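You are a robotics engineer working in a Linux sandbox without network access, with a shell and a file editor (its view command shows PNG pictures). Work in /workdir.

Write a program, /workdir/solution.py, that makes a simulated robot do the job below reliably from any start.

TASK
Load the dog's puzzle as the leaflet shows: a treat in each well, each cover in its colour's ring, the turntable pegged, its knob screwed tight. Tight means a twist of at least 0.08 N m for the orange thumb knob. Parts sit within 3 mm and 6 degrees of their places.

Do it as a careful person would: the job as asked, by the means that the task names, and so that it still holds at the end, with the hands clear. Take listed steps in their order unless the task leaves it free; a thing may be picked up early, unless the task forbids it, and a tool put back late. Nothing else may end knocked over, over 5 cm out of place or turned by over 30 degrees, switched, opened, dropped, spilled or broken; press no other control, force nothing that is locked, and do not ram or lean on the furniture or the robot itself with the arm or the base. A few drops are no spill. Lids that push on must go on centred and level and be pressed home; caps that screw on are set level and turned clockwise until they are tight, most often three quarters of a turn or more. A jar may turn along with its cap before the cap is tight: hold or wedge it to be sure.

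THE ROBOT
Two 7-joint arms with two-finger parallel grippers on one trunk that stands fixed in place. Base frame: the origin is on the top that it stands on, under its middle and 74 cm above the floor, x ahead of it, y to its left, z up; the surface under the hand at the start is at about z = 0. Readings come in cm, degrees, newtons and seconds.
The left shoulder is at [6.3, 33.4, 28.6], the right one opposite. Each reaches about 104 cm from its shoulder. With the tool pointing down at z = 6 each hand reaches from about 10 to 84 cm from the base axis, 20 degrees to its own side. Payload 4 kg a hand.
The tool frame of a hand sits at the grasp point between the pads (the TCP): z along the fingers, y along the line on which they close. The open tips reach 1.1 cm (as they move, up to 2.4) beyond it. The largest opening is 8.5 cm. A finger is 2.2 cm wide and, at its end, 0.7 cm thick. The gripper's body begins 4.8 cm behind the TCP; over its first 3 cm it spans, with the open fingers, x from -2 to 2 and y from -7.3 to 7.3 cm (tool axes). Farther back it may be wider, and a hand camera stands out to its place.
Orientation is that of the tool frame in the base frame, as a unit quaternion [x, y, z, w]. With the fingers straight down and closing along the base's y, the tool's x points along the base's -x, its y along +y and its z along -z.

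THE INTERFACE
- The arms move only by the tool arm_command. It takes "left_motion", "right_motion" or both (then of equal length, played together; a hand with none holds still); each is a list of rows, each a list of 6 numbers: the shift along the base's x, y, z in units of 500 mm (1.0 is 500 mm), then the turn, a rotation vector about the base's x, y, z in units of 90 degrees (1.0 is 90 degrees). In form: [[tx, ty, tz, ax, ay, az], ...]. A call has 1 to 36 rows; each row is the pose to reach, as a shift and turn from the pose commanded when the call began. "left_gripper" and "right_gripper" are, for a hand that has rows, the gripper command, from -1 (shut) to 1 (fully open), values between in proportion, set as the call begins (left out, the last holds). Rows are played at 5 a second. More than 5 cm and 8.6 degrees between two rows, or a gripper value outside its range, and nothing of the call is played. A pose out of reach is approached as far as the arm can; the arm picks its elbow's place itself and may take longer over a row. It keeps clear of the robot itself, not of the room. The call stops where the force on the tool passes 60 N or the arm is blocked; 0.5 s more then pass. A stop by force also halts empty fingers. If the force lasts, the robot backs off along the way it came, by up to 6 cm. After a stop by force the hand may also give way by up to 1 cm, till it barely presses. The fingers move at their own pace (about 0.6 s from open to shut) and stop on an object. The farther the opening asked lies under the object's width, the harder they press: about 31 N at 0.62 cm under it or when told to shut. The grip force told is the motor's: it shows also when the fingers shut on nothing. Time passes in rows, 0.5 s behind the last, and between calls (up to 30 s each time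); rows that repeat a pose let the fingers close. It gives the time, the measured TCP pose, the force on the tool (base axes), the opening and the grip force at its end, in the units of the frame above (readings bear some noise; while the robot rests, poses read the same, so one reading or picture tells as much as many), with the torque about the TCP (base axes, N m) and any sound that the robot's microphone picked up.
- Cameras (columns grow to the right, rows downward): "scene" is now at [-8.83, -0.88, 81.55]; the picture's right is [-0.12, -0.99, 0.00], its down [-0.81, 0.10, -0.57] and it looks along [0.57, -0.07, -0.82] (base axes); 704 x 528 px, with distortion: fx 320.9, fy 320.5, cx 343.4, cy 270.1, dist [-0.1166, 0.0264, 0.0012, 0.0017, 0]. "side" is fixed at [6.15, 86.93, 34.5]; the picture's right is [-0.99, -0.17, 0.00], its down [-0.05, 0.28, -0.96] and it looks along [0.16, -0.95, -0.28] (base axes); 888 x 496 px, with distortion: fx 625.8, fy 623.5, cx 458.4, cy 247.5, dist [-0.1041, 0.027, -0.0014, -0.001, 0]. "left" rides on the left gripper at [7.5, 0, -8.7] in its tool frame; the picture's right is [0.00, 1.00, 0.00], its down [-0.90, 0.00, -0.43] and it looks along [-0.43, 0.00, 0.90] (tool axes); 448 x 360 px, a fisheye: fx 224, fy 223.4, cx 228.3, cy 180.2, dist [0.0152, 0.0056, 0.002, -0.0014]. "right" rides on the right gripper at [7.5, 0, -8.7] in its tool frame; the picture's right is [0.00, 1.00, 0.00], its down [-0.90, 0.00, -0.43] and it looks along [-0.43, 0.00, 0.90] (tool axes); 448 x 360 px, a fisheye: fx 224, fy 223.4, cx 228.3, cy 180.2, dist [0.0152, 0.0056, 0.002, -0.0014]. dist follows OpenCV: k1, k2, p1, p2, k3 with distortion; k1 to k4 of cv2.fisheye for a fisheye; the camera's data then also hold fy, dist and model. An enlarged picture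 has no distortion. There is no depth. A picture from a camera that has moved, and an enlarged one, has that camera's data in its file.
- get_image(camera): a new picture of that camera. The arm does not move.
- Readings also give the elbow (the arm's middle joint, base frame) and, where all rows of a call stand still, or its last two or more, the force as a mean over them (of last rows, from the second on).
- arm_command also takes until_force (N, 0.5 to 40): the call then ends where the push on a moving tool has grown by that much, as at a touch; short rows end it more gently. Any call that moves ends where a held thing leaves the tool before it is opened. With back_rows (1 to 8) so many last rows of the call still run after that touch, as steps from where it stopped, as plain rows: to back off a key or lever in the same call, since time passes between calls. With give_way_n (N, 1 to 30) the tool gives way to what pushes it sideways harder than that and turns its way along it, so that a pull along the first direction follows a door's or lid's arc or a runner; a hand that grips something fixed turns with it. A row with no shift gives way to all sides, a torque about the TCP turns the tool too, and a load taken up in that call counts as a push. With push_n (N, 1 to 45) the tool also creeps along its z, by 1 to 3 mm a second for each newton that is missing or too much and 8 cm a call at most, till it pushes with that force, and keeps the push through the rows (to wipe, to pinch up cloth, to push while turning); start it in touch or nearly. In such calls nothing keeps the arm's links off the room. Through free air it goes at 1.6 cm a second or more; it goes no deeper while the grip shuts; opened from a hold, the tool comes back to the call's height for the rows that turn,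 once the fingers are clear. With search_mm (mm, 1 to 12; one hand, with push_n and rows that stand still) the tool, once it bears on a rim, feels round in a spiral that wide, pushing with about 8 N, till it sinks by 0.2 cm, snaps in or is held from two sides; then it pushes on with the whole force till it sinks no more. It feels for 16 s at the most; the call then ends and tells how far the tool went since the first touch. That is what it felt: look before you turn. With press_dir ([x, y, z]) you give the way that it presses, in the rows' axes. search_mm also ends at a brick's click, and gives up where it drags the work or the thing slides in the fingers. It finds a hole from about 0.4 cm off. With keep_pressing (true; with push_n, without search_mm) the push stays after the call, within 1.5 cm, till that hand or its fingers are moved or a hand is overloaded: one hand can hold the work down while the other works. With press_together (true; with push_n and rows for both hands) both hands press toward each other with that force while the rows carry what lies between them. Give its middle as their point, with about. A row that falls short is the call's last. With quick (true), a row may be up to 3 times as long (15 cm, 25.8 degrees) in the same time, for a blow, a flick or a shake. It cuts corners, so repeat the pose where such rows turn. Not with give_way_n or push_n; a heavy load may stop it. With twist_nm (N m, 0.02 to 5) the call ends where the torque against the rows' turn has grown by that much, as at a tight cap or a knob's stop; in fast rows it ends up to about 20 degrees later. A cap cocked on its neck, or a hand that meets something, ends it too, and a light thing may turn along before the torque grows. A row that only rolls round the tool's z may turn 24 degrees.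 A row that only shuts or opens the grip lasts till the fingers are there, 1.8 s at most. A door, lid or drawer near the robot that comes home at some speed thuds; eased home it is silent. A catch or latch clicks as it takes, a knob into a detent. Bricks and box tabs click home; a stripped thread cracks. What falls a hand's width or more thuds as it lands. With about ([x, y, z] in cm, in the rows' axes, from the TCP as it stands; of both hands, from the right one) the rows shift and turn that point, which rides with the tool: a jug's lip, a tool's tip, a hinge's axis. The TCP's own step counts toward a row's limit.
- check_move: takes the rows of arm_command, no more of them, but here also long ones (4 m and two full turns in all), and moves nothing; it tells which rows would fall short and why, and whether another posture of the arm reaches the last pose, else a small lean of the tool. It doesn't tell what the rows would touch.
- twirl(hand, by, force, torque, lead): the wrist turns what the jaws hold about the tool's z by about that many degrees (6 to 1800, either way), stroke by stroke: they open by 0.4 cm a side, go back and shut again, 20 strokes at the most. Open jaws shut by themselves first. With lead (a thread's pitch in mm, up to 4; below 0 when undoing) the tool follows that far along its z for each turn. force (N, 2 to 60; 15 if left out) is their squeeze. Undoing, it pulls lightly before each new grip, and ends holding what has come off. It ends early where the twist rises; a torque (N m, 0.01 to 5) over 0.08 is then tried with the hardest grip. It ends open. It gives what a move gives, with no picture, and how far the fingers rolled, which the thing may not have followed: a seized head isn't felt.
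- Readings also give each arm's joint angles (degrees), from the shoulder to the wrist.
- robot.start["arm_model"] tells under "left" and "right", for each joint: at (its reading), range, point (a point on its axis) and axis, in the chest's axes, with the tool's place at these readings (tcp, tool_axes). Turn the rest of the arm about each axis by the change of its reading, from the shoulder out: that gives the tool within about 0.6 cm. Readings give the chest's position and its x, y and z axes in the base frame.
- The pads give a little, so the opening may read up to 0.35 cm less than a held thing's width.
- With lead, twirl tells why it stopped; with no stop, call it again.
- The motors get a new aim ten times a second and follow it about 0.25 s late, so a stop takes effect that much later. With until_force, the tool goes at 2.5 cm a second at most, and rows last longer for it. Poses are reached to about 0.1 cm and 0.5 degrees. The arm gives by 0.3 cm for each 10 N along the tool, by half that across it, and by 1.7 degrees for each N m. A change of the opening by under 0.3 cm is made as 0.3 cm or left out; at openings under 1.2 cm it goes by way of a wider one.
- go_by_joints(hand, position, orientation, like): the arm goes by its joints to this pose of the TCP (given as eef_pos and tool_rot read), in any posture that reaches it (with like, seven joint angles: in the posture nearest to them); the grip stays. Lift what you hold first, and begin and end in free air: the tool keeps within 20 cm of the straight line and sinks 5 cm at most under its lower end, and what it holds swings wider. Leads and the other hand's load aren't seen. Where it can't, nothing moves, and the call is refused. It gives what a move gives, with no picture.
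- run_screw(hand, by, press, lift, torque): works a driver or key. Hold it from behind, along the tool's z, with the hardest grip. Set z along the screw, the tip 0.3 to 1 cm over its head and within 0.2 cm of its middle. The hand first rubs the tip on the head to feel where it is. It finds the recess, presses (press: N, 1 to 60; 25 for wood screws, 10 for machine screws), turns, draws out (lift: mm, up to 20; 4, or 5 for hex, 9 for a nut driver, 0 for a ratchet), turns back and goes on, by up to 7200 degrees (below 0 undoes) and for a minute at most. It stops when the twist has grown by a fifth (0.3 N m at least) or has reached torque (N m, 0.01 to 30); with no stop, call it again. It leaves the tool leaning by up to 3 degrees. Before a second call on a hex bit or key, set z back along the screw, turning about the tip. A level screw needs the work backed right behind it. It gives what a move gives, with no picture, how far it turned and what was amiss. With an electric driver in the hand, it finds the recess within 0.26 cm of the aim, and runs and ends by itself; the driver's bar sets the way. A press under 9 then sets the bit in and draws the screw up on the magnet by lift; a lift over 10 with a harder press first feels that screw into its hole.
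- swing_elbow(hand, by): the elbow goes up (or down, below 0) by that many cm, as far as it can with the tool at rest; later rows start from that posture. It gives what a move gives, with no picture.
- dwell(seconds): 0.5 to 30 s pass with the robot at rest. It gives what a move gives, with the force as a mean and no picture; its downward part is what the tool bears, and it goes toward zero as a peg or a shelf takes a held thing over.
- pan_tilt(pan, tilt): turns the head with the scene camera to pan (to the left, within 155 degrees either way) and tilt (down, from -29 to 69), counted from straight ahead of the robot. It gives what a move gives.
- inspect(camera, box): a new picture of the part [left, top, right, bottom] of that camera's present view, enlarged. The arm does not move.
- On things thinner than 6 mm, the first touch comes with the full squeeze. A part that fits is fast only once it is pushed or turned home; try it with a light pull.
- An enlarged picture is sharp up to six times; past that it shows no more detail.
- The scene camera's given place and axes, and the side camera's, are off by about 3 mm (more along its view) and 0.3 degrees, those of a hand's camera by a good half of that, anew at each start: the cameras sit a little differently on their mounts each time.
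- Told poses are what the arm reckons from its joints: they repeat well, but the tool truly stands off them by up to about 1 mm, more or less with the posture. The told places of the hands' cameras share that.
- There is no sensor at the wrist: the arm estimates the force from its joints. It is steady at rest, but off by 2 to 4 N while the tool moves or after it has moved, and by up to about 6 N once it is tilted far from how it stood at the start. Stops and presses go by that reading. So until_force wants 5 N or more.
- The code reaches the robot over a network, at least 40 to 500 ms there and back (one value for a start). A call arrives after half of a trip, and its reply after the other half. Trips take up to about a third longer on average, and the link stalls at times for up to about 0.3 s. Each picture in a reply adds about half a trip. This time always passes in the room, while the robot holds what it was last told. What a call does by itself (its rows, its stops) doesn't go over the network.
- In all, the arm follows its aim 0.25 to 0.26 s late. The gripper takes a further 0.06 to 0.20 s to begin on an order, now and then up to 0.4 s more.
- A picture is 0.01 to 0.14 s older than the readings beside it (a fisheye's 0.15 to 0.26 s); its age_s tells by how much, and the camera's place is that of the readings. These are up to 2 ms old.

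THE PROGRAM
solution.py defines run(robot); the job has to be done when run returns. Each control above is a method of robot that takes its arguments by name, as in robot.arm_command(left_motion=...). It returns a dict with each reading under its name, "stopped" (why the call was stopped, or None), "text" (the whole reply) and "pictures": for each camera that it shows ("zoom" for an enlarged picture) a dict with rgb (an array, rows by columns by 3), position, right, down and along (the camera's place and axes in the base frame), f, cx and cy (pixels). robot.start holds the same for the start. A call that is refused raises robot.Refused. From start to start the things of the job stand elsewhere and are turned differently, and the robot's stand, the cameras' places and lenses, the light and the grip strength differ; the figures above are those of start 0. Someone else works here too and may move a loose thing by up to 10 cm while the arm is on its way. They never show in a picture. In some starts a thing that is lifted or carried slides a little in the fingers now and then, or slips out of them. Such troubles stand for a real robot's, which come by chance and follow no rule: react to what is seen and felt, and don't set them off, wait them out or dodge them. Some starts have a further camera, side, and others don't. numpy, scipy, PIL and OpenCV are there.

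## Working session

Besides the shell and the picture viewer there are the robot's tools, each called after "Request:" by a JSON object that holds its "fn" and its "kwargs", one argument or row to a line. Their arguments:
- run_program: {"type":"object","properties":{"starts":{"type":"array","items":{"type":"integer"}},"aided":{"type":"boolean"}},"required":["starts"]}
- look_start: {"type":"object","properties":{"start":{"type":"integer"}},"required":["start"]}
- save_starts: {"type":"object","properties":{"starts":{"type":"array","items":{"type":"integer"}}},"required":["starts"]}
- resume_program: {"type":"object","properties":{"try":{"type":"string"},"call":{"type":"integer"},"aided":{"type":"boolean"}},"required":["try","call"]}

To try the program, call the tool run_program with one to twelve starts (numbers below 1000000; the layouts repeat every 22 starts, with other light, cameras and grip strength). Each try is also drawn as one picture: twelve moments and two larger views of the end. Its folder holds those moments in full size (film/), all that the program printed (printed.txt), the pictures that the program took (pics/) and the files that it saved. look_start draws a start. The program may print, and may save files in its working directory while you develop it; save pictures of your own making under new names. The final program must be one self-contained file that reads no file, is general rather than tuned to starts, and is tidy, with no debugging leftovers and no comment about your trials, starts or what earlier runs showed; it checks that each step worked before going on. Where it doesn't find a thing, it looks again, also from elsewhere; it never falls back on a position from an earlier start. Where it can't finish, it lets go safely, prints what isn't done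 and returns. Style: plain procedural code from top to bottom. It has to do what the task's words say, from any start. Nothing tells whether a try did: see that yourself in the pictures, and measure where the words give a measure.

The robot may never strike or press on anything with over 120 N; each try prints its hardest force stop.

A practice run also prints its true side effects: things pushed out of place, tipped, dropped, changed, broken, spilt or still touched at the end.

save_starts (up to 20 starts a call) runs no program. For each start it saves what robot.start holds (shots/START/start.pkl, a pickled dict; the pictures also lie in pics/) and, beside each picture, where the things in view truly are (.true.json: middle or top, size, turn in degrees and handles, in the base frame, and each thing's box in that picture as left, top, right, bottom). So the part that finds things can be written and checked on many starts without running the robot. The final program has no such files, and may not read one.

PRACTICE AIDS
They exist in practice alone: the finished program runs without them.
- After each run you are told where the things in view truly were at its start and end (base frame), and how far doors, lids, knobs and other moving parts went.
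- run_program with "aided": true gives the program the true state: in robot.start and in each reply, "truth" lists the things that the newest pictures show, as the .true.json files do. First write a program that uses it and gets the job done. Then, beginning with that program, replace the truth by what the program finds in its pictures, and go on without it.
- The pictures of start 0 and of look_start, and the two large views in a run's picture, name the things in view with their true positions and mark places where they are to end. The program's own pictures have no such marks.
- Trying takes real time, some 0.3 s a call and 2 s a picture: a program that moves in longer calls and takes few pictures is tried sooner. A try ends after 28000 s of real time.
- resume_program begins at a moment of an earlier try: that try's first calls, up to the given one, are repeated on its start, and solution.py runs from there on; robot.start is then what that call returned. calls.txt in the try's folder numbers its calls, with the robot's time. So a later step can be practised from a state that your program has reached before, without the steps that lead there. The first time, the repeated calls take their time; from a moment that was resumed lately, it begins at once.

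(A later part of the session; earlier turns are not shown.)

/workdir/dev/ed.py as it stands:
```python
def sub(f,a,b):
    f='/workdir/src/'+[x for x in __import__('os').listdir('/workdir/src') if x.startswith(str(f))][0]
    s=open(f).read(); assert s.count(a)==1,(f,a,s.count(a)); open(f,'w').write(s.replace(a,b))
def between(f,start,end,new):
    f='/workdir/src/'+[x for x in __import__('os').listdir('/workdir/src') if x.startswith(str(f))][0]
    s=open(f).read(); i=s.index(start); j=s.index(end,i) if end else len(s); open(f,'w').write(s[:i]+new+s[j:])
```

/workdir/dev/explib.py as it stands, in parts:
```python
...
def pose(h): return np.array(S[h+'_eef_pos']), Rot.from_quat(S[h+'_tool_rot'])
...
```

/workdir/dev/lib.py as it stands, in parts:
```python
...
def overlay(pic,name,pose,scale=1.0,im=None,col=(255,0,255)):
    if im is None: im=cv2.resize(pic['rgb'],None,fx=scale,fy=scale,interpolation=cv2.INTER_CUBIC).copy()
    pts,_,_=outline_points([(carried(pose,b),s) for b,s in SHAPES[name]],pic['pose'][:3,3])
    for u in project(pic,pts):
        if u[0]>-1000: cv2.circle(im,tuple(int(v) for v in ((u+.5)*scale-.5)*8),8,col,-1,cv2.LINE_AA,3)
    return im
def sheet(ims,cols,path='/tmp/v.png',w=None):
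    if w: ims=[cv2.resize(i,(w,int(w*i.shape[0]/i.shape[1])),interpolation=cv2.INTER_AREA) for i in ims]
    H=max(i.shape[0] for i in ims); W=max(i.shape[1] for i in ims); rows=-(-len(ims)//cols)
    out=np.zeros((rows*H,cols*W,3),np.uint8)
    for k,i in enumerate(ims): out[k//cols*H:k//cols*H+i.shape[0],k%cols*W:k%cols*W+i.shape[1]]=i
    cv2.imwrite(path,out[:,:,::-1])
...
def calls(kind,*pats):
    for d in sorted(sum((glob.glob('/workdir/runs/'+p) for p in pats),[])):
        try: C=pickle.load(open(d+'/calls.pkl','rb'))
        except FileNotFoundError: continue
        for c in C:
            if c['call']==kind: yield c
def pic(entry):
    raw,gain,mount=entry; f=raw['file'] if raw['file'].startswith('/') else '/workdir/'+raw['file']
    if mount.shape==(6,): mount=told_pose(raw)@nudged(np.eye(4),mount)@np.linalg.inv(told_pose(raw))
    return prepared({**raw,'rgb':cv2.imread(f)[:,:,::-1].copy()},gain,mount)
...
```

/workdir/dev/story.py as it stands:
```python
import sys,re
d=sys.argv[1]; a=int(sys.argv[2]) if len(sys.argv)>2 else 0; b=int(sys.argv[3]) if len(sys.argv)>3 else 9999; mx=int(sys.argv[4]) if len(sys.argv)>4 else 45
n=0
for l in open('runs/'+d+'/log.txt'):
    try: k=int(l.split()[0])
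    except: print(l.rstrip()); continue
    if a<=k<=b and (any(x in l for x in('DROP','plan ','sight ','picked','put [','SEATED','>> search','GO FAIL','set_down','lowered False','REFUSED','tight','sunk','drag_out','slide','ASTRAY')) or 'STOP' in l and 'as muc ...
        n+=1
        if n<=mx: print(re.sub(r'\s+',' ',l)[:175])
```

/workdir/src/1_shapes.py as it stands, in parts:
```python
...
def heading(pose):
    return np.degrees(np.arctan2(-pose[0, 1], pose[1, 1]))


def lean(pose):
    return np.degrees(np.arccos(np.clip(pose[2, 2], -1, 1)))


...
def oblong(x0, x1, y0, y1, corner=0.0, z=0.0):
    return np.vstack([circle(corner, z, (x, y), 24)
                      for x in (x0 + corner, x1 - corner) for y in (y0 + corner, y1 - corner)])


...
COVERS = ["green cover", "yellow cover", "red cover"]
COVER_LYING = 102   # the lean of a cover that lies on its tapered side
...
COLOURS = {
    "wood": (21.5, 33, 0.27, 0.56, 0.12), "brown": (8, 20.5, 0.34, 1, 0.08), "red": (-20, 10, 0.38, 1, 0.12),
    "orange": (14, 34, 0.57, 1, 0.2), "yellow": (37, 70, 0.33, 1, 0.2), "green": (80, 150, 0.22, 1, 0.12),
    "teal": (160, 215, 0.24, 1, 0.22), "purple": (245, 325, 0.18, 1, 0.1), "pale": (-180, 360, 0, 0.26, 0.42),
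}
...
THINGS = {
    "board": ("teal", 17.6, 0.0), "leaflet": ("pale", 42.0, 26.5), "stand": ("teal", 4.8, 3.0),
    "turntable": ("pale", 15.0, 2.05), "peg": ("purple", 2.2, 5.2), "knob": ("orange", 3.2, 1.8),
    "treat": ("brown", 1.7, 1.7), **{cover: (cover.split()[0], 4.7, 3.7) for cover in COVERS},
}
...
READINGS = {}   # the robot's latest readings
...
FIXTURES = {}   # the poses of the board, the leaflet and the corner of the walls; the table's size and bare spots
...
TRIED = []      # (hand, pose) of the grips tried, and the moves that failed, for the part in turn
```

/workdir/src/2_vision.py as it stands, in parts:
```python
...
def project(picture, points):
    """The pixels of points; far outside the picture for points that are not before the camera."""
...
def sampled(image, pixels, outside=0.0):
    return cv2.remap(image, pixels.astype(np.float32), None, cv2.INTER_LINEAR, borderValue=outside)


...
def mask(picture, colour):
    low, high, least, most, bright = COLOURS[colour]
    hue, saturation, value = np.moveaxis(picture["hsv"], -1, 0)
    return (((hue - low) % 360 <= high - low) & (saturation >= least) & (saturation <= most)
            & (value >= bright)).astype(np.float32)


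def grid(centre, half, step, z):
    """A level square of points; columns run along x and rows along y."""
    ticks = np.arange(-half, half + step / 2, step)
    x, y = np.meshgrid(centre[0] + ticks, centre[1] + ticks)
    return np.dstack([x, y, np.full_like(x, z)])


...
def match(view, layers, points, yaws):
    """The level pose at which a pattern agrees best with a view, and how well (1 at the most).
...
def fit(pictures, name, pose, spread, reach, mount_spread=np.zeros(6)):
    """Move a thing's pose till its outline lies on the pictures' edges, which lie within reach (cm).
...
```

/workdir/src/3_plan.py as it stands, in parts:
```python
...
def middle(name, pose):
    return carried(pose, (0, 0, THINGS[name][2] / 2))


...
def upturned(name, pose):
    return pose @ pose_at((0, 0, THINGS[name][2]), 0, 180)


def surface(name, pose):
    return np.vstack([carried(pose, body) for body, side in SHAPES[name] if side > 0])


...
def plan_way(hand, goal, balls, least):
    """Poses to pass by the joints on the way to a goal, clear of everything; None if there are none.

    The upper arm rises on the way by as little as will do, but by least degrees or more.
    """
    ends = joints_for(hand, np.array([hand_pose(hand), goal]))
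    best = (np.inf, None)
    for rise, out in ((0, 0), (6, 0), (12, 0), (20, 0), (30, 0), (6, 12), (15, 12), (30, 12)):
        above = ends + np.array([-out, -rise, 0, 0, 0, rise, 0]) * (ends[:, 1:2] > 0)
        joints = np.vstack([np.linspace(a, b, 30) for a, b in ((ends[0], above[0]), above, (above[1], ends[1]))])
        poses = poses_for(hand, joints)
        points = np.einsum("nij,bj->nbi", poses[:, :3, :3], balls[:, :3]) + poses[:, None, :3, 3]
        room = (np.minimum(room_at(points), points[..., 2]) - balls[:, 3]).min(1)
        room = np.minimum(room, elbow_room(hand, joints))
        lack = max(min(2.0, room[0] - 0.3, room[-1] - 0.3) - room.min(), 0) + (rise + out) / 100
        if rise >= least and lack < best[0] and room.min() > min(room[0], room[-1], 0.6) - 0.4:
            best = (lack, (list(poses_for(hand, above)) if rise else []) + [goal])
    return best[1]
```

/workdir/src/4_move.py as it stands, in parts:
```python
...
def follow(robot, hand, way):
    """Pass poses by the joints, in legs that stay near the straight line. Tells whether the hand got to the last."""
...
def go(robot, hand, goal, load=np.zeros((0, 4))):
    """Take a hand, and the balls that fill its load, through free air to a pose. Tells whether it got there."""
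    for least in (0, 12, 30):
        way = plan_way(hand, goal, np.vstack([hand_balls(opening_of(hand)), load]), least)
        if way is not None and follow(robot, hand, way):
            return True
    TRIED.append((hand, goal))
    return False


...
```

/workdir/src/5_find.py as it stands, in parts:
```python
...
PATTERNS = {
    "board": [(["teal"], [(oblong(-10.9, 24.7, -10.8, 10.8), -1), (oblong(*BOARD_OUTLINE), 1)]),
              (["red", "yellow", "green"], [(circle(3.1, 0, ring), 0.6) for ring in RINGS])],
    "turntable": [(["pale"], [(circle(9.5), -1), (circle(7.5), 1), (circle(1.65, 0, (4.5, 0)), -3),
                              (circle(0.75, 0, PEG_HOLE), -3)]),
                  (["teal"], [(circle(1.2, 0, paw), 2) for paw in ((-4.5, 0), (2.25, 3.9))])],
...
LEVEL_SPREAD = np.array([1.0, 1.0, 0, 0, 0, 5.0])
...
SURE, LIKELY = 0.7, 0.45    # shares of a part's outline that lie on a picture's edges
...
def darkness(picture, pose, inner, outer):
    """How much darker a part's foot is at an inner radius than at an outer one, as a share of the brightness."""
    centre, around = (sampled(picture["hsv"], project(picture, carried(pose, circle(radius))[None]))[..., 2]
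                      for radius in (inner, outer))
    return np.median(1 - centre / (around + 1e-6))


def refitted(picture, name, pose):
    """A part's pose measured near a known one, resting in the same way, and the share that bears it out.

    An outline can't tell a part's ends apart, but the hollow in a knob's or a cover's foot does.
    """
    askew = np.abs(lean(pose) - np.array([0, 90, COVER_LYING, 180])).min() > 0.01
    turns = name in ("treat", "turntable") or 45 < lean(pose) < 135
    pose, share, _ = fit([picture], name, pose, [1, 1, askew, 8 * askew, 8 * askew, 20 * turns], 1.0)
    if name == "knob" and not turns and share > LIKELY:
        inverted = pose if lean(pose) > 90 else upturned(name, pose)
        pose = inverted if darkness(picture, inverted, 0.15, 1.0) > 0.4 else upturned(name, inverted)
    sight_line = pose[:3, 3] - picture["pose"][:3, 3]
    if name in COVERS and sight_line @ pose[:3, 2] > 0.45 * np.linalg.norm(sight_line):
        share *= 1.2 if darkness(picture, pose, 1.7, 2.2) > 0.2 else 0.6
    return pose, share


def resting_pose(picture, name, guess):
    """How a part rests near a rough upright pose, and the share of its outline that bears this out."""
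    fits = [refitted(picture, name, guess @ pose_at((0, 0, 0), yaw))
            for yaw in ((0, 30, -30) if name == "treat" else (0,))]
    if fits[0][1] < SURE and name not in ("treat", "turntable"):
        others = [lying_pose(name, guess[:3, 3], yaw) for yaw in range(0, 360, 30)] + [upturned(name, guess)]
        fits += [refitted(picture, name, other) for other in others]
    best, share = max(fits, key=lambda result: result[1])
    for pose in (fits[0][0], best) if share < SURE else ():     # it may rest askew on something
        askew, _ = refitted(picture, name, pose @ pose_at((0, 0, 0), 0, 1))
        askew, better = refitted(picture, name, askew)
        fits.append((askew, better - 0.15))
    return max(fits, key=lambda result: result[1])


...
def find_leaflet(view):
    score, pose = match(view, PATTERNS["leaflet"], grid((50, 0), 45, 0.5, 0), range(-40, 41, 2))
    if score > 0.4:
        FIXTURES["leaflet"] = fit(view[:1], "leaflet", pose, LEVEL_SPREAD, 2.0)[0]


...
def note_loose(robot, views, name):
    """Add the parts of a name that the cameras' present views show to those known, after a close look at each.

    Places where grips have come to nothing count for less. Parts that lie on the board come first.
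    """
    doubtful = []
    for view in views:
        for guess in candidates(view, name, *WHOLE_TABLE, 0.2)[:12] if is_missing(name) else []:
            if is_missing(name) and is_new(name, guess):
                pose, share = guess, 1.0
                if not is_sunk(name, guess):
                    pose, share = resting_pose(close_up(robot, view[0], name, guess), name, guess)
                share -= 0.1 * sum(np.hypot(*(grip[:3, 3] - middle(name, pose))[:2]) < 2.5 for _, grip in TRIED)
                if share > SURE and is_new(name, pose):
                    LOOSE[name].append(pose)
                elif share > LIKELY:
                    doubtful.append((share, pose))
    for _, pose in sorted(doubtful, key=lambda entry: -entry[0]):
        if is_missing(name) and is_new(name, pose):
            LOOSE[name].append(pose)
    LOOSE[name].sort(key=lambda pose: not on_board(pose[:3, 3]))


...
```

```bash
cd /workdir && python3 dev/story.py 016_start25 516 9999 40; ls runs/016_start25/ ; python3 - <<'E'
exec(open('/workdir/dev/lib.py').read())
ims=[]
for c in calls('survey','016_start25'):
    if c['n']>510:
        print(c['n'],len(c['pics']),[t for t in c['truth'] if 'knob' in t['name']][:1])
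E
```

```text
516 645.4 plan knob <51.47 -4.83 1.60 y-141.9 l90.0> -> [None None None] 
516 645.4 >> drag_out knob <51.47 -4.83 1.60 y-141.9 l90.0> 
521 655.5 sight knob <51.44 -5.00 1.60 y-141.7 l90.0> ERR [0.03, -0.16, 0.0] yaw 90.3 tilt 90 
526 659.2 sight knob <51.44 -4.95 1.60 y-141.7 l90.0> ERR [0.04, -0.11, 0.0] yaw 90.3 tilt 90 
529 663.1 >> slide right <50.73 -5.14 5.58 y45.2 l0.0> <50.09 -2.73 5.58 y45.2 l0.0> 
535 676.5 >> search knob 
551 688.2 plan knob <51.66 -5.34 1.60 y-147.3 l90.0> -> [None None None] 
551 688.2 >> drag_out knob <51.66 -5.34 1.60 y-147.3 l90.0> 
556 698.7 sight knob <51.67 -5.43 1.60 y-144.7 l90.0> ERR [0.04, -0.05, 0.0] yaw 90.3 tilt 90 
560 702.4 sight knob <51.63 -5.40 1.60 y-144.1 l90.0> ERR [0.0, -0.03, 0.0] yaw 90.9 tilt 90 
564 706.3 >> slide right <50.89 -5.57 5.58 y78.1 l0.0> <50.24 -3.16 5.58 y78.1 l0.0> 
569 718.6 >> search knob 
587 730.4 plan knob <49.27 -5.19 1.60 y27.2 l90.0> -> [None None None] 
587 730.4 >> drag_out knob <49.27 -5.19 1.60 y27.2 l90.0> 
592 742.7 sight knob <49.41 -5.17 1.60 y28.0 l90.0> ERR [0.01, -0.05, 0.0] yaw -90.0 tilt 90 
597 746.3 sight knob <50.90 -4.38 1.60 y-152.3 l90.0> ERR [-0.1, -0.1, 0.0] yaw 89.7 tilt 90 
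597 746.3 plan knob <50.90 -4.38 1.60 y-152.3 l90.0> -> [left <48.42 -6.07 3.26 y-152.3 l36.8> <41.50 -16.00 0.00 y-0.0 l0.0>] 
606 762.7 sight knob <49.64 -4.85 1.60 y24.6 l90.0> ERR [0.26, 0.22, 0.0] yaw -93.4 tilt 90 
607 765.2 plan knob <49.64 -4.85 1.60 y24.6 l90.0> -> [None None None] 
607 765.2 >> drag_out knob <49.64 -4.85 1.60 y24.6 l90.0> 
613 770.8 sight knob <50.95 -4.21 1.60 y-152.1 l90.0> ERR [-0.05, 0.07, 0.0] yaw 89.9 tilt 90 
613 770.8 plan knob <50.95 -4.21 1.60 y-152.1 l90.0> -> [left <48.27 -5.20 3.29 y-152.1 l29.8> <45.00 16.50 0.00 y-0.0 l0.0>] 
619 779.2 sight knob <50.99 -4.16 1.60 y-151.0 l90.0> ERR [0.0, 0.11, 0.0] yaw 91.0 tilt 90 
624 783.5 sight knob <49.66 -4.88 1.60 y29.1 l90.0> ERR [0.24, 0.25, 0.0] yaw -88.9 tilt 90 
625 786.9 plan knob <49.66 -4.88 1.60 y29.1 l90.0> -> [None None None] 
625 786.9 >> drag_out knob <49.66 -4.88 1.60 y29.1 l90.0> 
630 792.9 sight knob <49.37 -5.05 1.60 y28.9 l90.0> ERR [-0.05, 0.09, 0.0] yaw -89.1 tilt 90 
638 799.9 sight knob <49.41 -5.09 1.60 y29.3 l90.0> ERR [-0.01, 0.05, 0.0] yaw -88.7 tilt 90 
643 804.6 >> slide left <50.02 -4.40 5.58 y-89.8 l0.0> <49.37 -1.98 5.58 y-89.8 l0.0> 
653 821.3 >> search knob 
calls.pkl
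calls.txt
film
film.png
log.txt
pics
printed.txt
rec.pkl
solution.py
516 9 [{'name': 'orange thumb knob', 'centre': [50.7, -5.4, 1.6], 'size': [3.2, 3.2, 1.8], 'yaw': 128.0, 'tilt': 90, 'foot_top_z': [-0.3, 3.5]}]
551 9 [{'name': 'orange thumb knob', 'centre': [50.9, -5.9, 1.6], 'size': [3.2, 3.2, 1.8], 'yaw': 125.0, 'tilt': 90, 'foot_top_z': [-0.6, 3.8]}]
587 11 [{'name': 'orange thumb knob', 'centre': [50.2, -4.7, 1.6], 'size': [3.2, 3.2, 1.8], 'yaw': 118.0, 'tilt': 90, 'foot_top_z': [-0.4, 3.6]}]
671 11 [{'name': 'orange thumb knob', 'centre': [49.5, -3.5, 1.6], 'size': [3.2, 3.2, 1.8], 'yaw': 117.0, 'tilt': 90, 'foot_top_z': [-0.5, 3.7]}]
```

```bash
cd /workdir && awk '$1>=653' runs/016_start25/log.txt | grep -v "\. " | grep -i "knob\|leaflet\|GO" | cut -c1-150 | head -50; python3 - <<'E'
exec(open('/workdir/dev/lib.py').read())
ims=[]
for c in calls('survey','016_start25'):
    if c['n']==671:
        for e in c['pics']:
            p=pic(e); ims.append(p['rgb'])
sheet(ims,4,w=440)
E
```

```text
653  821.3 >> search  knob
665  833.5    fit leaflet 1 <53.69 -1.86 0.00 y-1.6 l0.0> share 0.98
666  833.5    fit knob 1 <50.20 -3.48 0.00 y-0.0 l0.0> share 0.52
666  833.5    fit knob 1 <48.87 -3.71 1.60 y24.7 l90.0> share 0.98
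666  833.5    fit knob 1 <48.88 -3.73 1.60 y26.3 l90.0> share 0.98
666  833.5    fit knob 1 <48.88 -3.74 1.60 y27.1 l90.0> share 0.98
666  833.5    fit knob 1 <49.89 -4.24 1.60 y107.5 l90.0> share 0.53
666  833.5    fit knob 1 <50.23 -3.80 1.60 y145.7 l90.0> share 0.64
666  833.5    fit knob 1 <50.30 -3.75 1.60 y150.8 l90.0> share 0.71
666  833.5    fit knob 1 <50.34 -3.02 1.60 y-154.7 l90.0> share 1.00
666  833.5    fit knob 1 <50.34 -3.01 1.60 y-153.7 l90.0> share 0.98
666  833.5    fit knob 1 <50.33 -3.00 1.60 y-152.9 l90.0> share 0.98
666  833.5    fit knob 1 <49.45 -2.71 1.60 y-74.1 l90.0> share 0.53
666  833.5    fit knob 1 <49.03 -2.92 1.60 y-37.1 l90.0> share 0.61
666  833.5    fit knob 1 <48.90 -2.96 1.60 y-29.6 l90.0> share 0.70
666  833.5    fit knob 1 <50.06 -3.44 1.80 y-0.0 l180.0> share 0.55
667  833.5    fit knob 1 <49.79 -3.91 0.00 y-0.0 l0.0> share 0.32
667  833.5    fit knob 1 <48.69 -3.94 1.60 y25.8 l90.0> share 1.00
667  833.5    fit knob 1 <48.70 -3.94 1.60 y26.0 l90.0> share 1.00
667  833.5    fit knob 1 <48.70 -3.95 1.60 y26.2 l90.0> share 1.00
667  833.5    fit knob 1 <49.03 -4.15 1.60 y55.0 l90.0> share 0.35
667  833.5    fit knob 1 <50.26 -3.95 1.60 y146.7 l90.0> share 0.36
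667  833.5    fit knob 1 <50.29 -3.19 1.60 y-156.0 l90.0> share 0.86
667  833.5    fit knob 1 <50.28 -3.17 1.60 y-154.0 l90.0> share 1.00
667  833.5    fit knob 1 <50.28 -3.17 1.60 y-153.9 l90.0> share 1.00
667  833.5    fit knob 1 <50.28 -3.16 1.60 y-153.7 l90.0> share 1.00
667  833.5    fit knob 1 <49.87 -2.72 1.60 y-117.1 l90.0> share 0.33
667  833.5    fit knob 1 <48.89 -3.09 1.60 y-32.2 l90.0> share 0.33
667  833.5    fit knob 1 <48.72 -3.83 1.60 y19.7 l90.0> share 0.62
667  833.5    fit knob 1 <49.72 -3.84 1.80 y-0.0 l180.0> share 0.32
668  833.5    fit knob 1 <49.54 -3.27 0.00 y-0.0 l0.0> share 0.58
668  833.5    fit knob 1 <48.69 -3.93 1.60 y26.2 l90.0> share 0.98
668  833.5    fit knob 1 <48.70 -3.94 1.60 y27.2 l90.0> share 1.00
668  833.5    fit knob 1 <48.70 -3.95 1.60 y27.9 l90.0> share 1.00
668  833.5    fit knob 1 <49.30 -4.31 1.60 y76.6 l90.0> share 0.55
668  833.5    fit knob 1 <49.46 -4.80 1.60 y101.8 l90.0> share 0.62
668  833.5    fit knob 1 <50.18 -3.83 1.60 y164.2 l90.0> share 0.55
668  833.5    fit knob 1 <50.19 -3.19 1.60 y-153.4 l90.0> share 1.00
668  833.5    fit knob 1 <50.19 -3.18 1.60 y-152.9 l90.0> share 1.00
668  833.5    fit knob 1 <50.18 -3.18 1.60 y-152.4 l90.0> share 1.00
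668  833.5    fit knob 1 <49.70 -2.78 1.60 y-107.1 l90.0> share 0.52
668  833.5    fit knob 1 <48.86 -2.72 1.60 y-69.3 l90.0> share 0.42
668  833.5    fit knob 1 <48.58 -3.32 1.60 y-21.0 l90.0> share 0.48
668  833.5    fit knob 1 <49.44 -3.42 1.80 y-0.0 l180.0> share 0.52
671  833.5 survey leaflet <53.69 -1.86 0.00 y-1.6 l0.0>
671  833.5 survey knob []
675  847.5    fit knob 1 <49.97 -3.88 0.00 y-0.0 l0.0> share 0.20
675  847.5    fit knob 1 <48.86 -3.95 1.60 y26.1 l90.0> share 0.94
675  847.5    fit knob 1 <48.86 -3.95 1.60 y26.3 l90.0> share 0.94
675  847.5    fit knob 1 <48.87 -3.96 1.60 y27.0 l90.0> share 0.86
```

View /tmp/v.png

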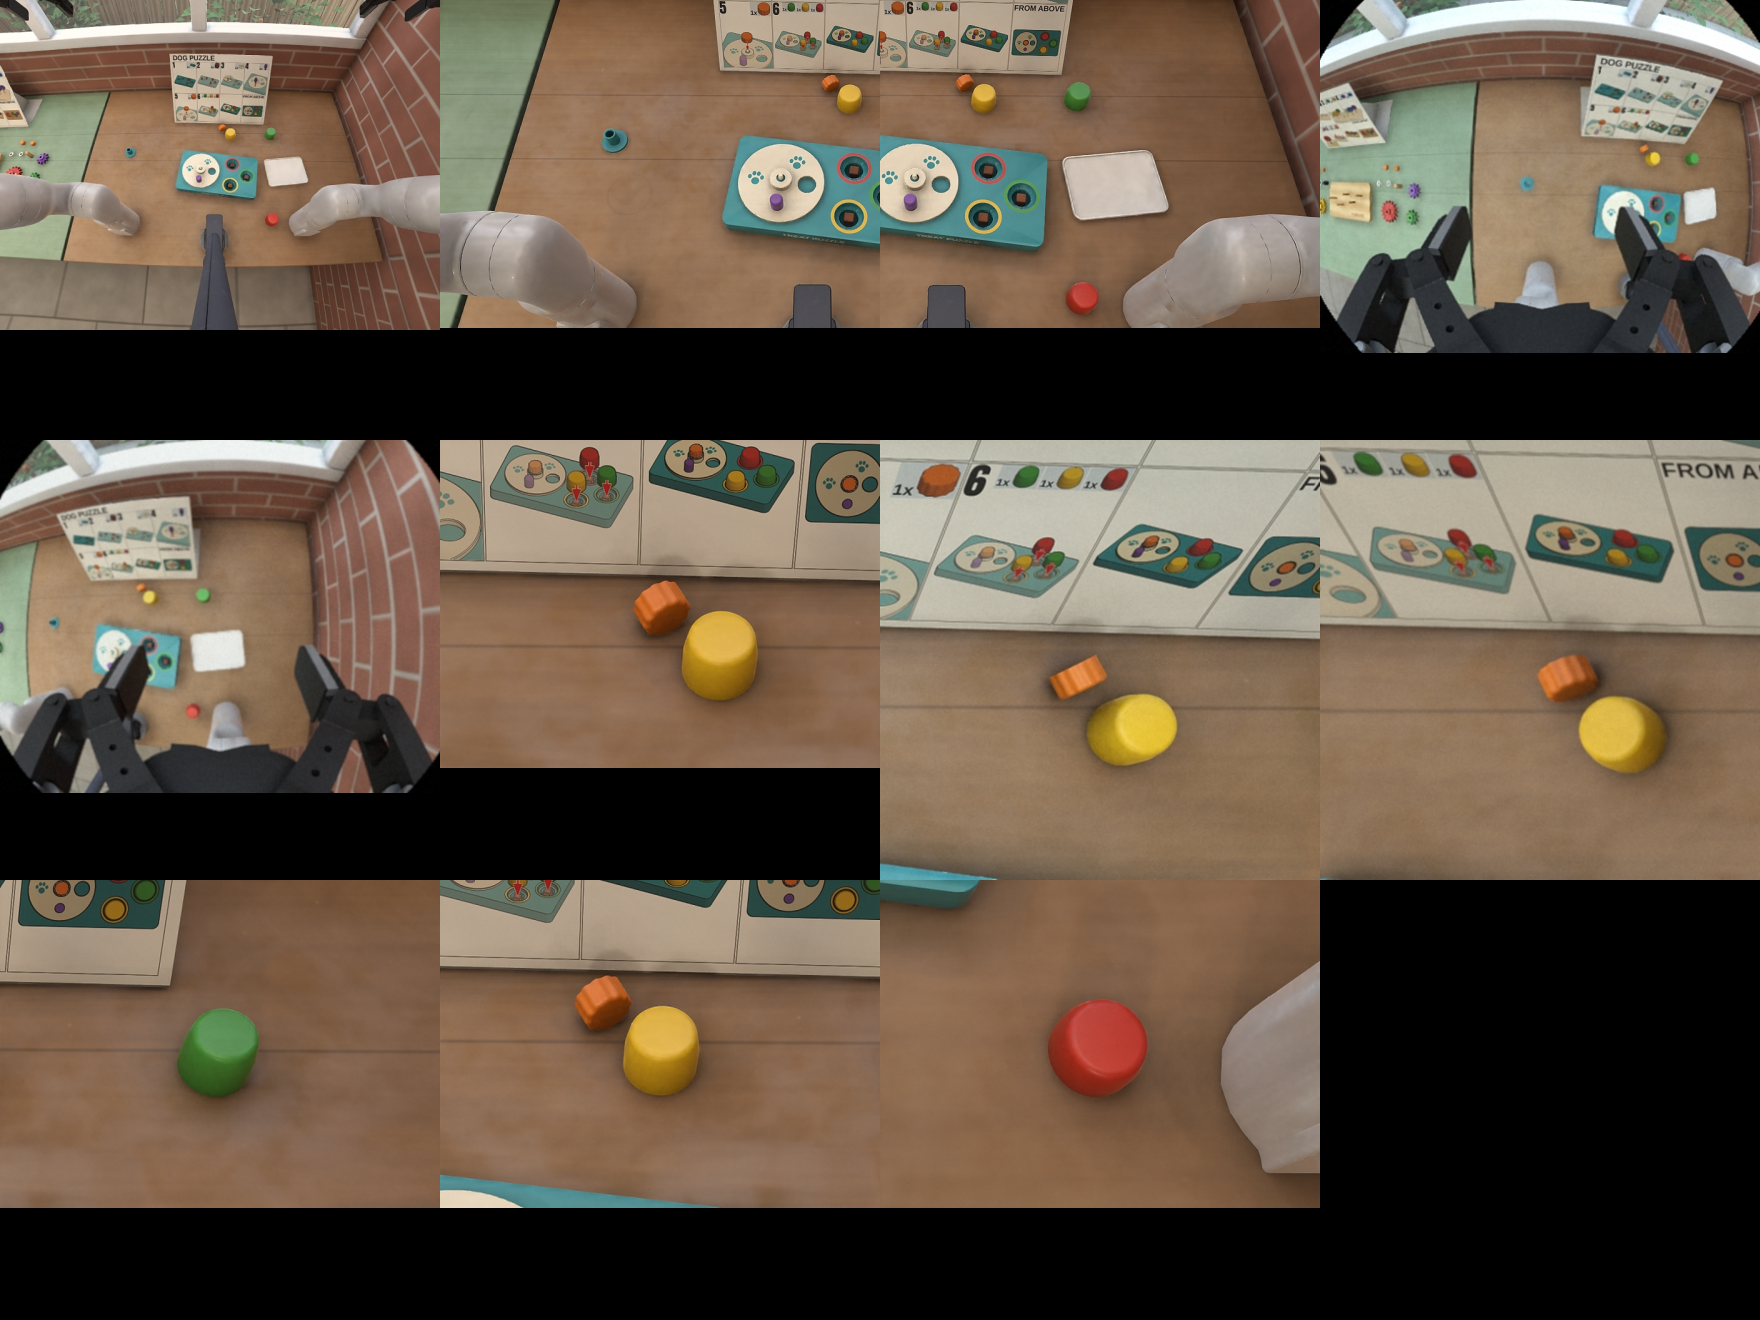

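```bash
cd /workdir && pgrep -af harvest; python3 - <<'E'
exec(open('/workdir/dev/lib.py').read())
ims=[]
for c in calls('sight','016*'):
    if c['args'][1]=='knob' and c['result'] is not None and 45<lean(c['result'])<135:
        p=pic(c['pics'][1]); pose=c['result']
        line=pose[:3,3]-p['pose'][:3,3]; f=line@pose[:3,2]/np.linalg.norm(line)
        inv=pose if f>0 else upturned('knob',pose)
        d=darkness(p,inv,0.15,1.0)
        u=project(p,middle('knob',pose)).astype(int); s=int(2.4*p['f']/np.linalg.norm(line))
        im=cv2.getRectSubPix(p['rgb'],(2*s,2*s),tuple(map(float,u))); im=cv2.resize(im,(130,130))
        cv2.putText(im,'%.2f d%.2f'%(abs(f),d),(2,12),0,0.45,(255,255,255),1)
        ims.append((abs(f),im))
ims.sort(key=lambda e:e[0]); print(len(ims))
sheet([i for _,i in ims][:70],10)
E
```

```text
33
```

View /tmp/v.png

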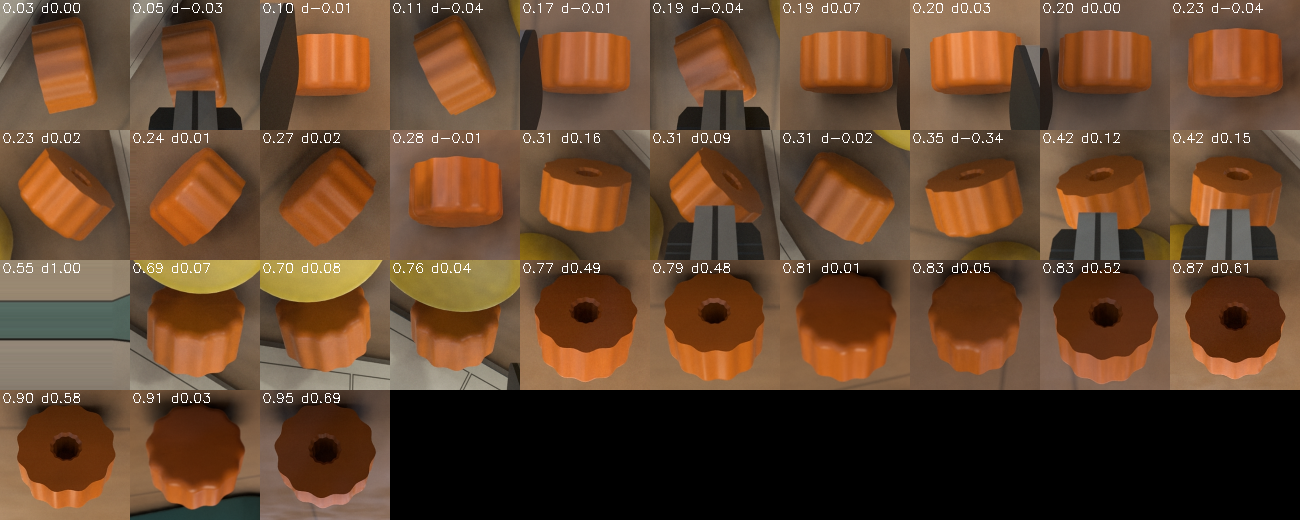

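```bash
cd /workdir && python3 - <<'E'
exec(open('dev/ed.py').read())
between(5,'def refitted(','def resting_pose(','''def refitted(picture, name, pose):
    """A part's pose measured near a known one, resting in the same way, and the share that bears it out.

    An outline can't tell a part's ends apart, but the hollow in a knob's or a cover's foot does.
    """
    askew = np.abs(lean(pose) - np.array([0, 90, COVER_LYING, 180])).min() > 0.01
    turns = name in ("treat", "turntable") or 45 < lean(pose) < 135
    pose, share, _ = fit([picture], name, pose, [1, 1, askew, 8 * askew, 8 * askew, 20 * turns], 1.0)
    points = surface(name, pose)
    coloured = sampled(mask(picture, THINGS[name][0]), project(picture, (points[None] + middle(name, pose)) / 2))
    if coloured.mean() < 0.2 or points[:, 2].min() < -1:
        return pose, 0.0
    sight_line = pose[:3, 3] - picture["pose"][:3, 3]
    facing = sight_line @ pose[:3, 2] / np.linalg.norm(sight_line)      # 1 if the foot faces the camera
    if name == "knob" and abs(facing) > 0.6 and share > LIKELY:
        shown = pose if facing > 0 else upturned(name, pose)
        pose = shown if darkness(picture, shown, 0.15, 1.0) > 0.35 else upturned(name, shown)
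    if name in COVERS and facing > 0.45:
        share *= 1.2 if darkness(picture, pose, 1.7, 2.2) > 0.2 else 0.6
    return pose, share


''')
sub(5,'''    if score > 0.4:
        FIXTURES["leaflet"] = fit(view[:1], "leaflet", pose, LEVEL_SPREAD, 2.0)[0]
''','''    pose, share, _ = fit(view[:1], "leaflet", pose, LEVEL_SPREAD, 2.0)
    if score > 0.4 and share > 0.25:
        FIXTURES["leaflet"] = pose
''')
sub(5,'''                share -= 0.1 * sum(np.hypot(*(grip[:3, 3] - middle(name, pose))[:2]) < 2.5 for _, grip in TRIED)
''','''                tries = sum(np.hypot(*(grip[:3, 3] - middle(name, pose))[:2]) < 2.5 for _, grip in TRIED)
                share -= 0.1 * min(tries, 3)
''')
sub(3,'''        if rise >= least and lack < best[0] and room.min() > min(room[0], room[-1], 0.6) - 0.4:
''','''        if rise >= least and lack < best[0] and room.min() > min(room[0], np.clip(room[-1], 0, 0.6)) - 0.4:
''')
sub(4,'''        if way is not None and follow(robot, hand, way):
            return True
''','''        if way is not None and follow(robot, hand, way):
            return True
        if READINGS["stopped"]:
            break
''')
E
grep -h "fit leaflet" runs/01[1-6]*/log.txt | awk '$NF<0.7' | wc -l; grep "fit leaflet" runs/01[1-6]*/log.txt | awk '$NF<0.7' | grep -v 016_start27 | cut -c1-130
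python3 - <<'E'
exec(open('/workdir/dev/lib.py').read())
import collections
R=collections.defaultdict(list)
for c in calls('sight','016_start2[3569]','014*','012*','011*'):
    name=c['args'][1]; pose=c['result']
    if pose is None or len(c['pics'])!=2: continue
    p=pic(c['pics'][1]); pts=surface(name,pose)
    col=sampled(mask(p,THINGS[name][0]),project(p,(pts[None]+middle(name,pose))/2)).mean()
    R[name].append((col,pts[:,2].min(),c['run'][-11:],c['n']))
for n,v in R.items():
    v.sort(); print(n,len(v),[(round(float(a),2),r,k) for a,b,r,k in v[:4]],'minz',round(min(b for a,b,_,_ in v),2))
E
```

```text
24
runs/011_start5/log.txt: 13   28.8    fit leaflet 1 <63.32 2.89 0.00 y1.8 l0.0> share 0.40
runs/011_start7/log.txt: 13   25.2    fit leaflet 1 <81.46 16.88 0.00 y-35.3 l0.0> share 0.23
runs/012_start7/log.txt: 15   27.4    fit leaflet 1 <72.63 10.48 0.00 y-8.6 l0.0> share 0.32
runs/012_start7/log.txt:226  269.5    fit leaflet 1 <74.08 10.05 0.00 y-4.6 l0.0> share 0.39
runs/014_start0/log.txt:626  858.8    fit leaflet 1 <65.38 -17.38 0.00 y2.5 l0.0> share 0.38
runs/014_start12/log.txt:693  966.0    fit leaflet 1 <86.59 3.48 0.00 y-1.6 l0.0> share 0.34
runs/016_start23/log.txt:343  496.4    fit leaflet 1 <53.79 0.38 0.00 y18.3 l0.0> share 0.46
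runs/016_start23/log.txt:458  660.1    fit leaflet 1 <70.03 12.14 0.00 y11.5 l0.0> share 0.33
runs/016_start23/log.txt:998 1455.7    fit leaflet 1 <53.27 5.18 0.00 y16.0 l0.0> share 0.48
runs/016_start23/log.txt:1134 1844.0    fit leaflet 1 <53.29 5.13 0.00 y16.1 l0.0> share 0.47
treat 368 [(0.96, '014_start16', 162), (0.98, '014_start16', 158), (0.99, '/012_start8', 65), (0.99, '014_start21', 197)] minz 0.02
turntable 89 [(0.54, '/014_start9', 431), (0.65, '/014_start0', 363), (0.65, '014_start21', 387), (0.67, '014_start12', 339)] minz -0.02
peg 119 [(0.68, '016_start23', 514), (0.8, '016_start23', 746), (0.81, '016_start23', 551), (0.82, '016_start23', 627)] minz -0.13
knob 84 [(0.72, '016_start25', 560), (0.83, '016_start25', 638), (0.85, '016_start25', 494), (0.97, '011_start13', 292)] minz -0.0
green cover 72 [(0.94, '011_start13', 324), (0.98, '014_start21', 937), (1.0, '016_start26', 666), (1.0, '014_start11', 654)] minz -0.28
yellow cover 66 [(0.65, '014_start17', 1039), (0.98, '014_start21', 1061), (0.99, '014_start21', 1057), (1.0, '014_start17', 1075)] minz -0.15
red cover 63 [(1.0, '016_start26', 880), (1.0, '016_start26', 876), (1.0, '016_start26', 911), (1.0, '016_start26', 919)] minz -0.04
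```

```bash
cd /workdir && python3 - <<'E'
exec(open('/workdir/dev/lib.py').read())
ims=[]
want={('011_start5',0),('012_start7',0),('012_start7',226),('014_start0',626),('014_start12',693),('016_start23',343),('016_start23',458),('016_start23',998)}
for r,n in sorted(want):
    C=[c for c in calls('survey',r) if c['n']>=n]
    if not C: print('none',r); continue
    c=C[0]; view=[pic(e) for e in c['pics'][:3]]
    score,pose=match(view, PATTERNS["leaflet"], grid((50, 0), 45, 0.5, 0), range(-40, 41, 2))
    p2,share,_=fit(view[:1], "leaflet", pose, LEVEL_SPREAD, 2.0)
    T=[t for t in c['truth'] if 'leaflet' in t['name']]
    print(r,c['n'],round(score,2),pose[:3,3],heading(pose).round(1),round(share,2),[(t['centre'],t['yaw']) for t in T])
    im=overlay(view[0],'leaflet',p2); m=(mask(view[0],'pale')>0); im[m]=im[m]*np.array([.6,1,.6]); ims.append(im[:300,100:600])
sheet(ims,3)
E
```

```text
011_start5 13 0.64 [63.5  3.5  0. ] 2.0 0.4 []
012_start7 26 0.55 [73.5 11.   0. ] -8.0 0.32 []
012_start7 233 0.55 [73.5 11.   0. ] -8.0 0.39 []
014_start0 630 0.65 [ 65. -19.   0.] 6.0 0.38 []
014_start12 696 0.68 [87.   3.5  0. ] -2.0 0.34 []
016_start23 349 0.6 [54.  -1.5  0. ] 22.0 0.46 []
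016_start23 464 0.61 [70. 12.  0.] 10.0 0.33 []
016_start23 1002 0.6 [53.  5.  0.] 18.0 0.48 []
```

View /tmp/v.png

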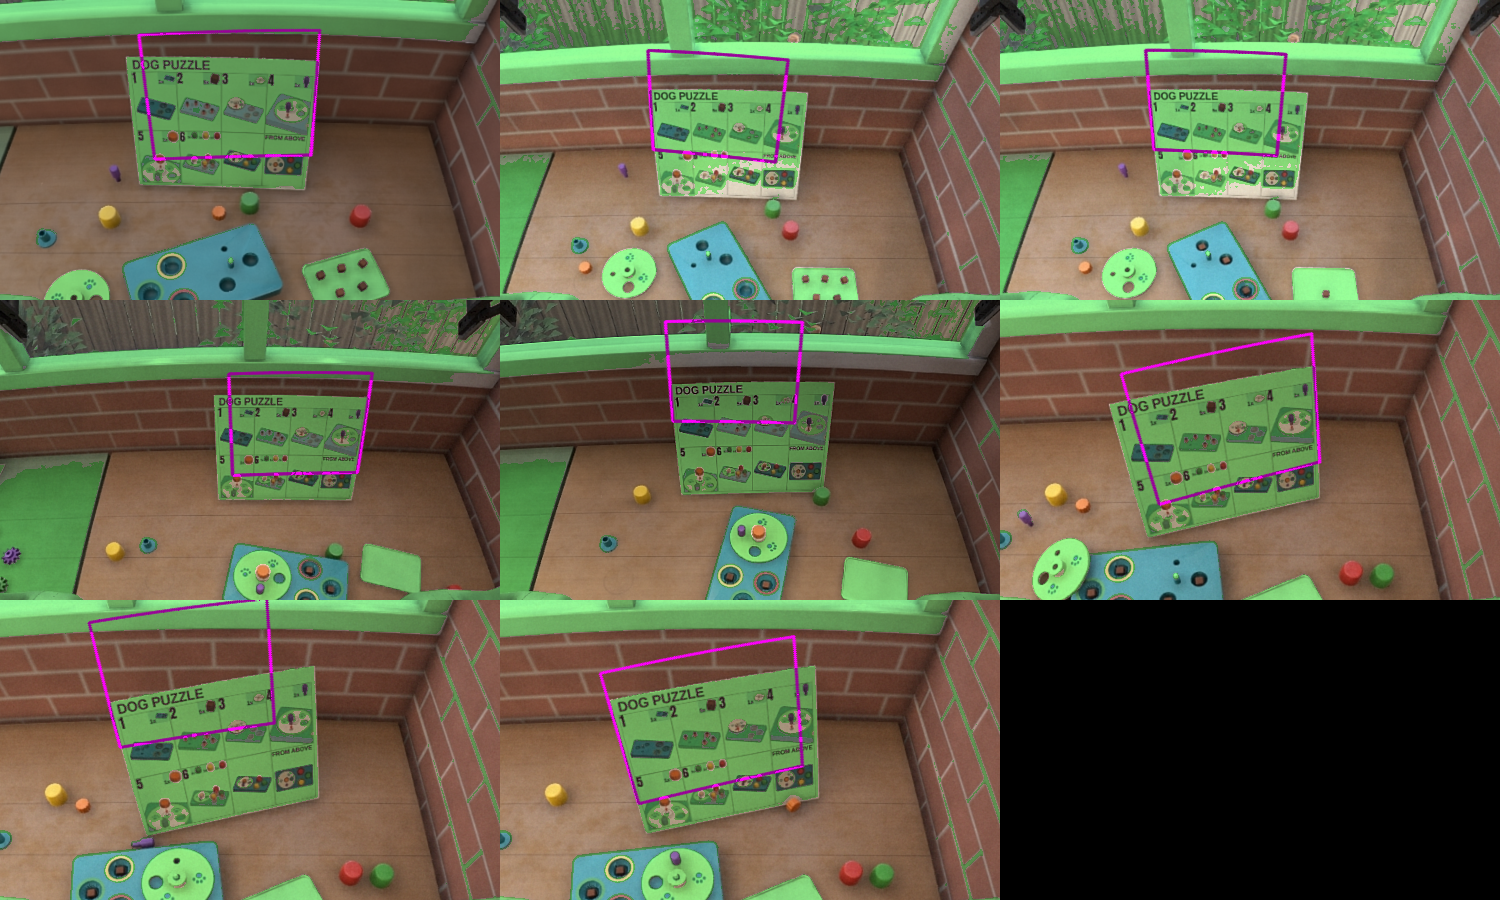

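```bash
cd /workdir && pgrep -af harvest; cat > /tmp/leaf.py <<'E'
exec(open('/workdir/dev/lib.py').read())
import time
PAT=[(["pale"], [(oblong(-4, 16, -25, 25), -1), (oblong(0, 16, -21, 21), 1)]),
     (["wood"], [(oblong(-5, 0, -21, 21), 2), (oblong(0, 10, -21, 21), -1)])]
out=[]
for d in sorted(glob.glob('/workdir/runs/01[1-6]*/calls.pkl')):
    r=d.split('/')[-2]; C=list(calls('survey',r))
    for c in C[:1]+C[2::5]+[c for c in C if (r,c['n']) in {('012_start7',233),('014_start0',630),('014_start12',696),('016_start23',349),('016_start23',464),('016_start23',1002),('016_start27',521)}]:
        P=[pic(e) for e in c['pics'][:5]]
        views=[P[:3],P[3:4],P[4:5]]
        if len(P)<5 or P[3].get('model')!='fisheye': views=views[:1]
        res=[]
        for v in views:
            score,pose=match(v, PAT, grid((55, 0), 45, 0.5, 0), range(-40, 41, 2))
            p2,share,_=fit(v[:1], "leaflet", pose, LEVEL_SPREAD, 2.0); res.append((round(float(score),2),round(float(share),2),p2[:2,3].round(1).tolist()))
        out.append((r,c['n'],res))
print(len(out))
for k in range(3):
    s=np.array([o[2][k][1] for o in out if len(o[2])>k]); print(k,len(s),(s>0.8).mean(),np.sort(s)[:10])
for o in out:
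    if o[2][0][1]<0.9: print(o)
print(max(np.abs(np.array(o[2][k][2])-o[2][0][2]).max() for o in out for k in range(len(o[2])) if o[2][k][1]>.7 and o[2][0][1]>.7))
E
time python3 /tmp/leaf.py
```

```text
120
0 120 0.9333333333333333 [0.14 0.15 0.16 0.2  0.25 0.26 0.63 0.8  0.82 0.83]
1 120 0.7583333333333333 [0.21 0.27 0.57 0.59 0.63 0.64 0.64 0.66 0.67 0.67]
2 120 0.8083333333333333 [0.36 0.46 0.5  0.6  0.6  0.61 0.62 0.62 0.63 0.66]
('011_start7', 13, [(0.57, 0.26, [67.5, 6.4]), (0.8, 0.93, [54.3, 5.6]), (0.65, 0.46, [55.0, 17.0])])
('012_start7', 26, [(0.59, 0.2, [70.7, -4.3]), (0.81, 0.94, [54.3, 5.6]), (0.63, 0.5, [54.9, 16.2])])
('012_start7', 233, [(0.6, 0.25, [69.6, -4.6]), (0.8, 0.88, [54.4, 5.3]), (0.61, 0.36, [57.1, 17.1])])
('016_start23', 464, [(0.71, 0.63, [44.2, 0.1]), (0.78, 0.7, [43.7, 1.9]), (0.75, 0.8, [43.6, 1.8])])
('016_start27', 598, [(0.58, 0.16, [21.1, -10.4]), (0.62, 0.27, [49.1, 18.4]), (0.55, 0.8, [44.4, 38.0])])
('016_start27', 766, [(0.58, 0.14, [21.3, -10.4]), (0.63, 0.21, [49.3, 18.5]), (0.52, 0.83, [44.3, 38.5])])
('016_start27', 521, [(0.58, 0.15, [21.1, -10.4]), (0.62, 0.57, [43.4, 31.2]), (0.56, 0.8, [44.3, 38.1])])
('016_start39', 26, [(0.76, 0.83, [54.7, 3.3]), (0.84, 0.85, [54.5, 3.6]), (0.78, 0.96, [54.2, 3.3])])
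('016_start39', 307, [(0.74, 0.82, [54.7, 3.3]), (0.82, 0.82, [54.0, 3.4]), (0.78, 0.82, [54.1, 3.3])])
('016_start39', 841, [(0.74, 0.8, [54.7, 3.3]), (0.83, 0.84, [54.0, 3.4]), (0.81, 0.94, [54.0, 3.1])])
1.8000000000000007
real	1m13.555s
user	1m11.631s
sys	0m0.599s
```

```bash
cd /workdir && cat > /tmp/leaf2.py <<'E'
exec(open('/workdir/dev/lib.py').read())
COLOURS['paper']=(-180,360,0,0.33,0.35)
COLOURS['paper2']=(-180,360,0,0.30,0.35)
V={'a':[(["pale"], [(oblong(-4, 16, -25, 25), -1), (oblong(0, 16, -21, 21), 1)]),(["wood"], [(oblong(-5, 0, -21, 21), 2), (oblong(0, 10, -21, 21), -1)])],
'b':[(["paper"], [(oblong(-8, 20, -27, 27), -2), (oblong(0, 20, -21, 21), 1)]),(["wood"], [(oblong(-4, 0, -21, 21), 2)])],
'c':[(["paper"], [(oblong(-10, 20, -27, 27), -1), (oblong(0, 20, -21, 21), 1)])],
'd':[(["paper2"], [(oblong(-8, 20, -27, 27), -2), (oblong(0, 20, -21, 21), 1)]),(["wood"], [(oblong(-4, 0, -21, 21), 2)])],
}
out={k:[] for k in V}
for d in sorted(glob.glob('/workdir/runs/01[1-6]*/calls.pkl')):
    r=d.split('/')[-2]; C=list(calls('survey',r))
    for c in C[:1]+[c for c in C if (r,c['n']) in {('012_start7',233),('014_start0',630),('014_start12',696),('016_start23',349),('016_start23',464),('016_start23',1002)}]:
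        P=[pic(e) for e in c['pics'][:5]]
        views=[P[:3],P[3:4],P[4:5]]
        for k,PAT in V.items():
            THINGS['leaflet']=(PAT[0][0][0],42.,26.5)
            res=[]
            for v in views:
                score,pose=match(v, PAT, grid((55, 0), 45, 0.5, 0), range(-40, 41, 2))
                p2,share,_=fit(v[:1], "leaflet", pose, LEVEL_SPREAD, 2.0); res.append(share)
            out[k].append(res)
for k,v in out.items():
    v=np.array(v); print(k,len(v),(v>0.8).mean(0),np.sort(v[:,0])[:6],np.sort(v.max(1))[:4])
E
time python3 /tmp/leaf2.py
```

```text
a 48 [0.92 0.73 0.79] [0.2  0.25 0.26 0.63 0.83 0.9 ] [0.8  0.88 0.93 0.94]
b 48 [1.   0.75 0.88] [0.85 0.92 0.95 0.96 0.96 0.96] [0.95 0.96 0.96 0.97]
c 48 [1.   0.73 0.85] [0.86 0.91 0.94 0.96 0.96 0.96] [0.95 0.96 0.96 0.97]
d 48 [1.   0.73 0.88] [0.85 0.92 0.94 0.96 0.96 0.96] [0.95 0.96 0.96 0.97]
real	1m42.078s
user	1m40.828s
sys	0m0.455s
```

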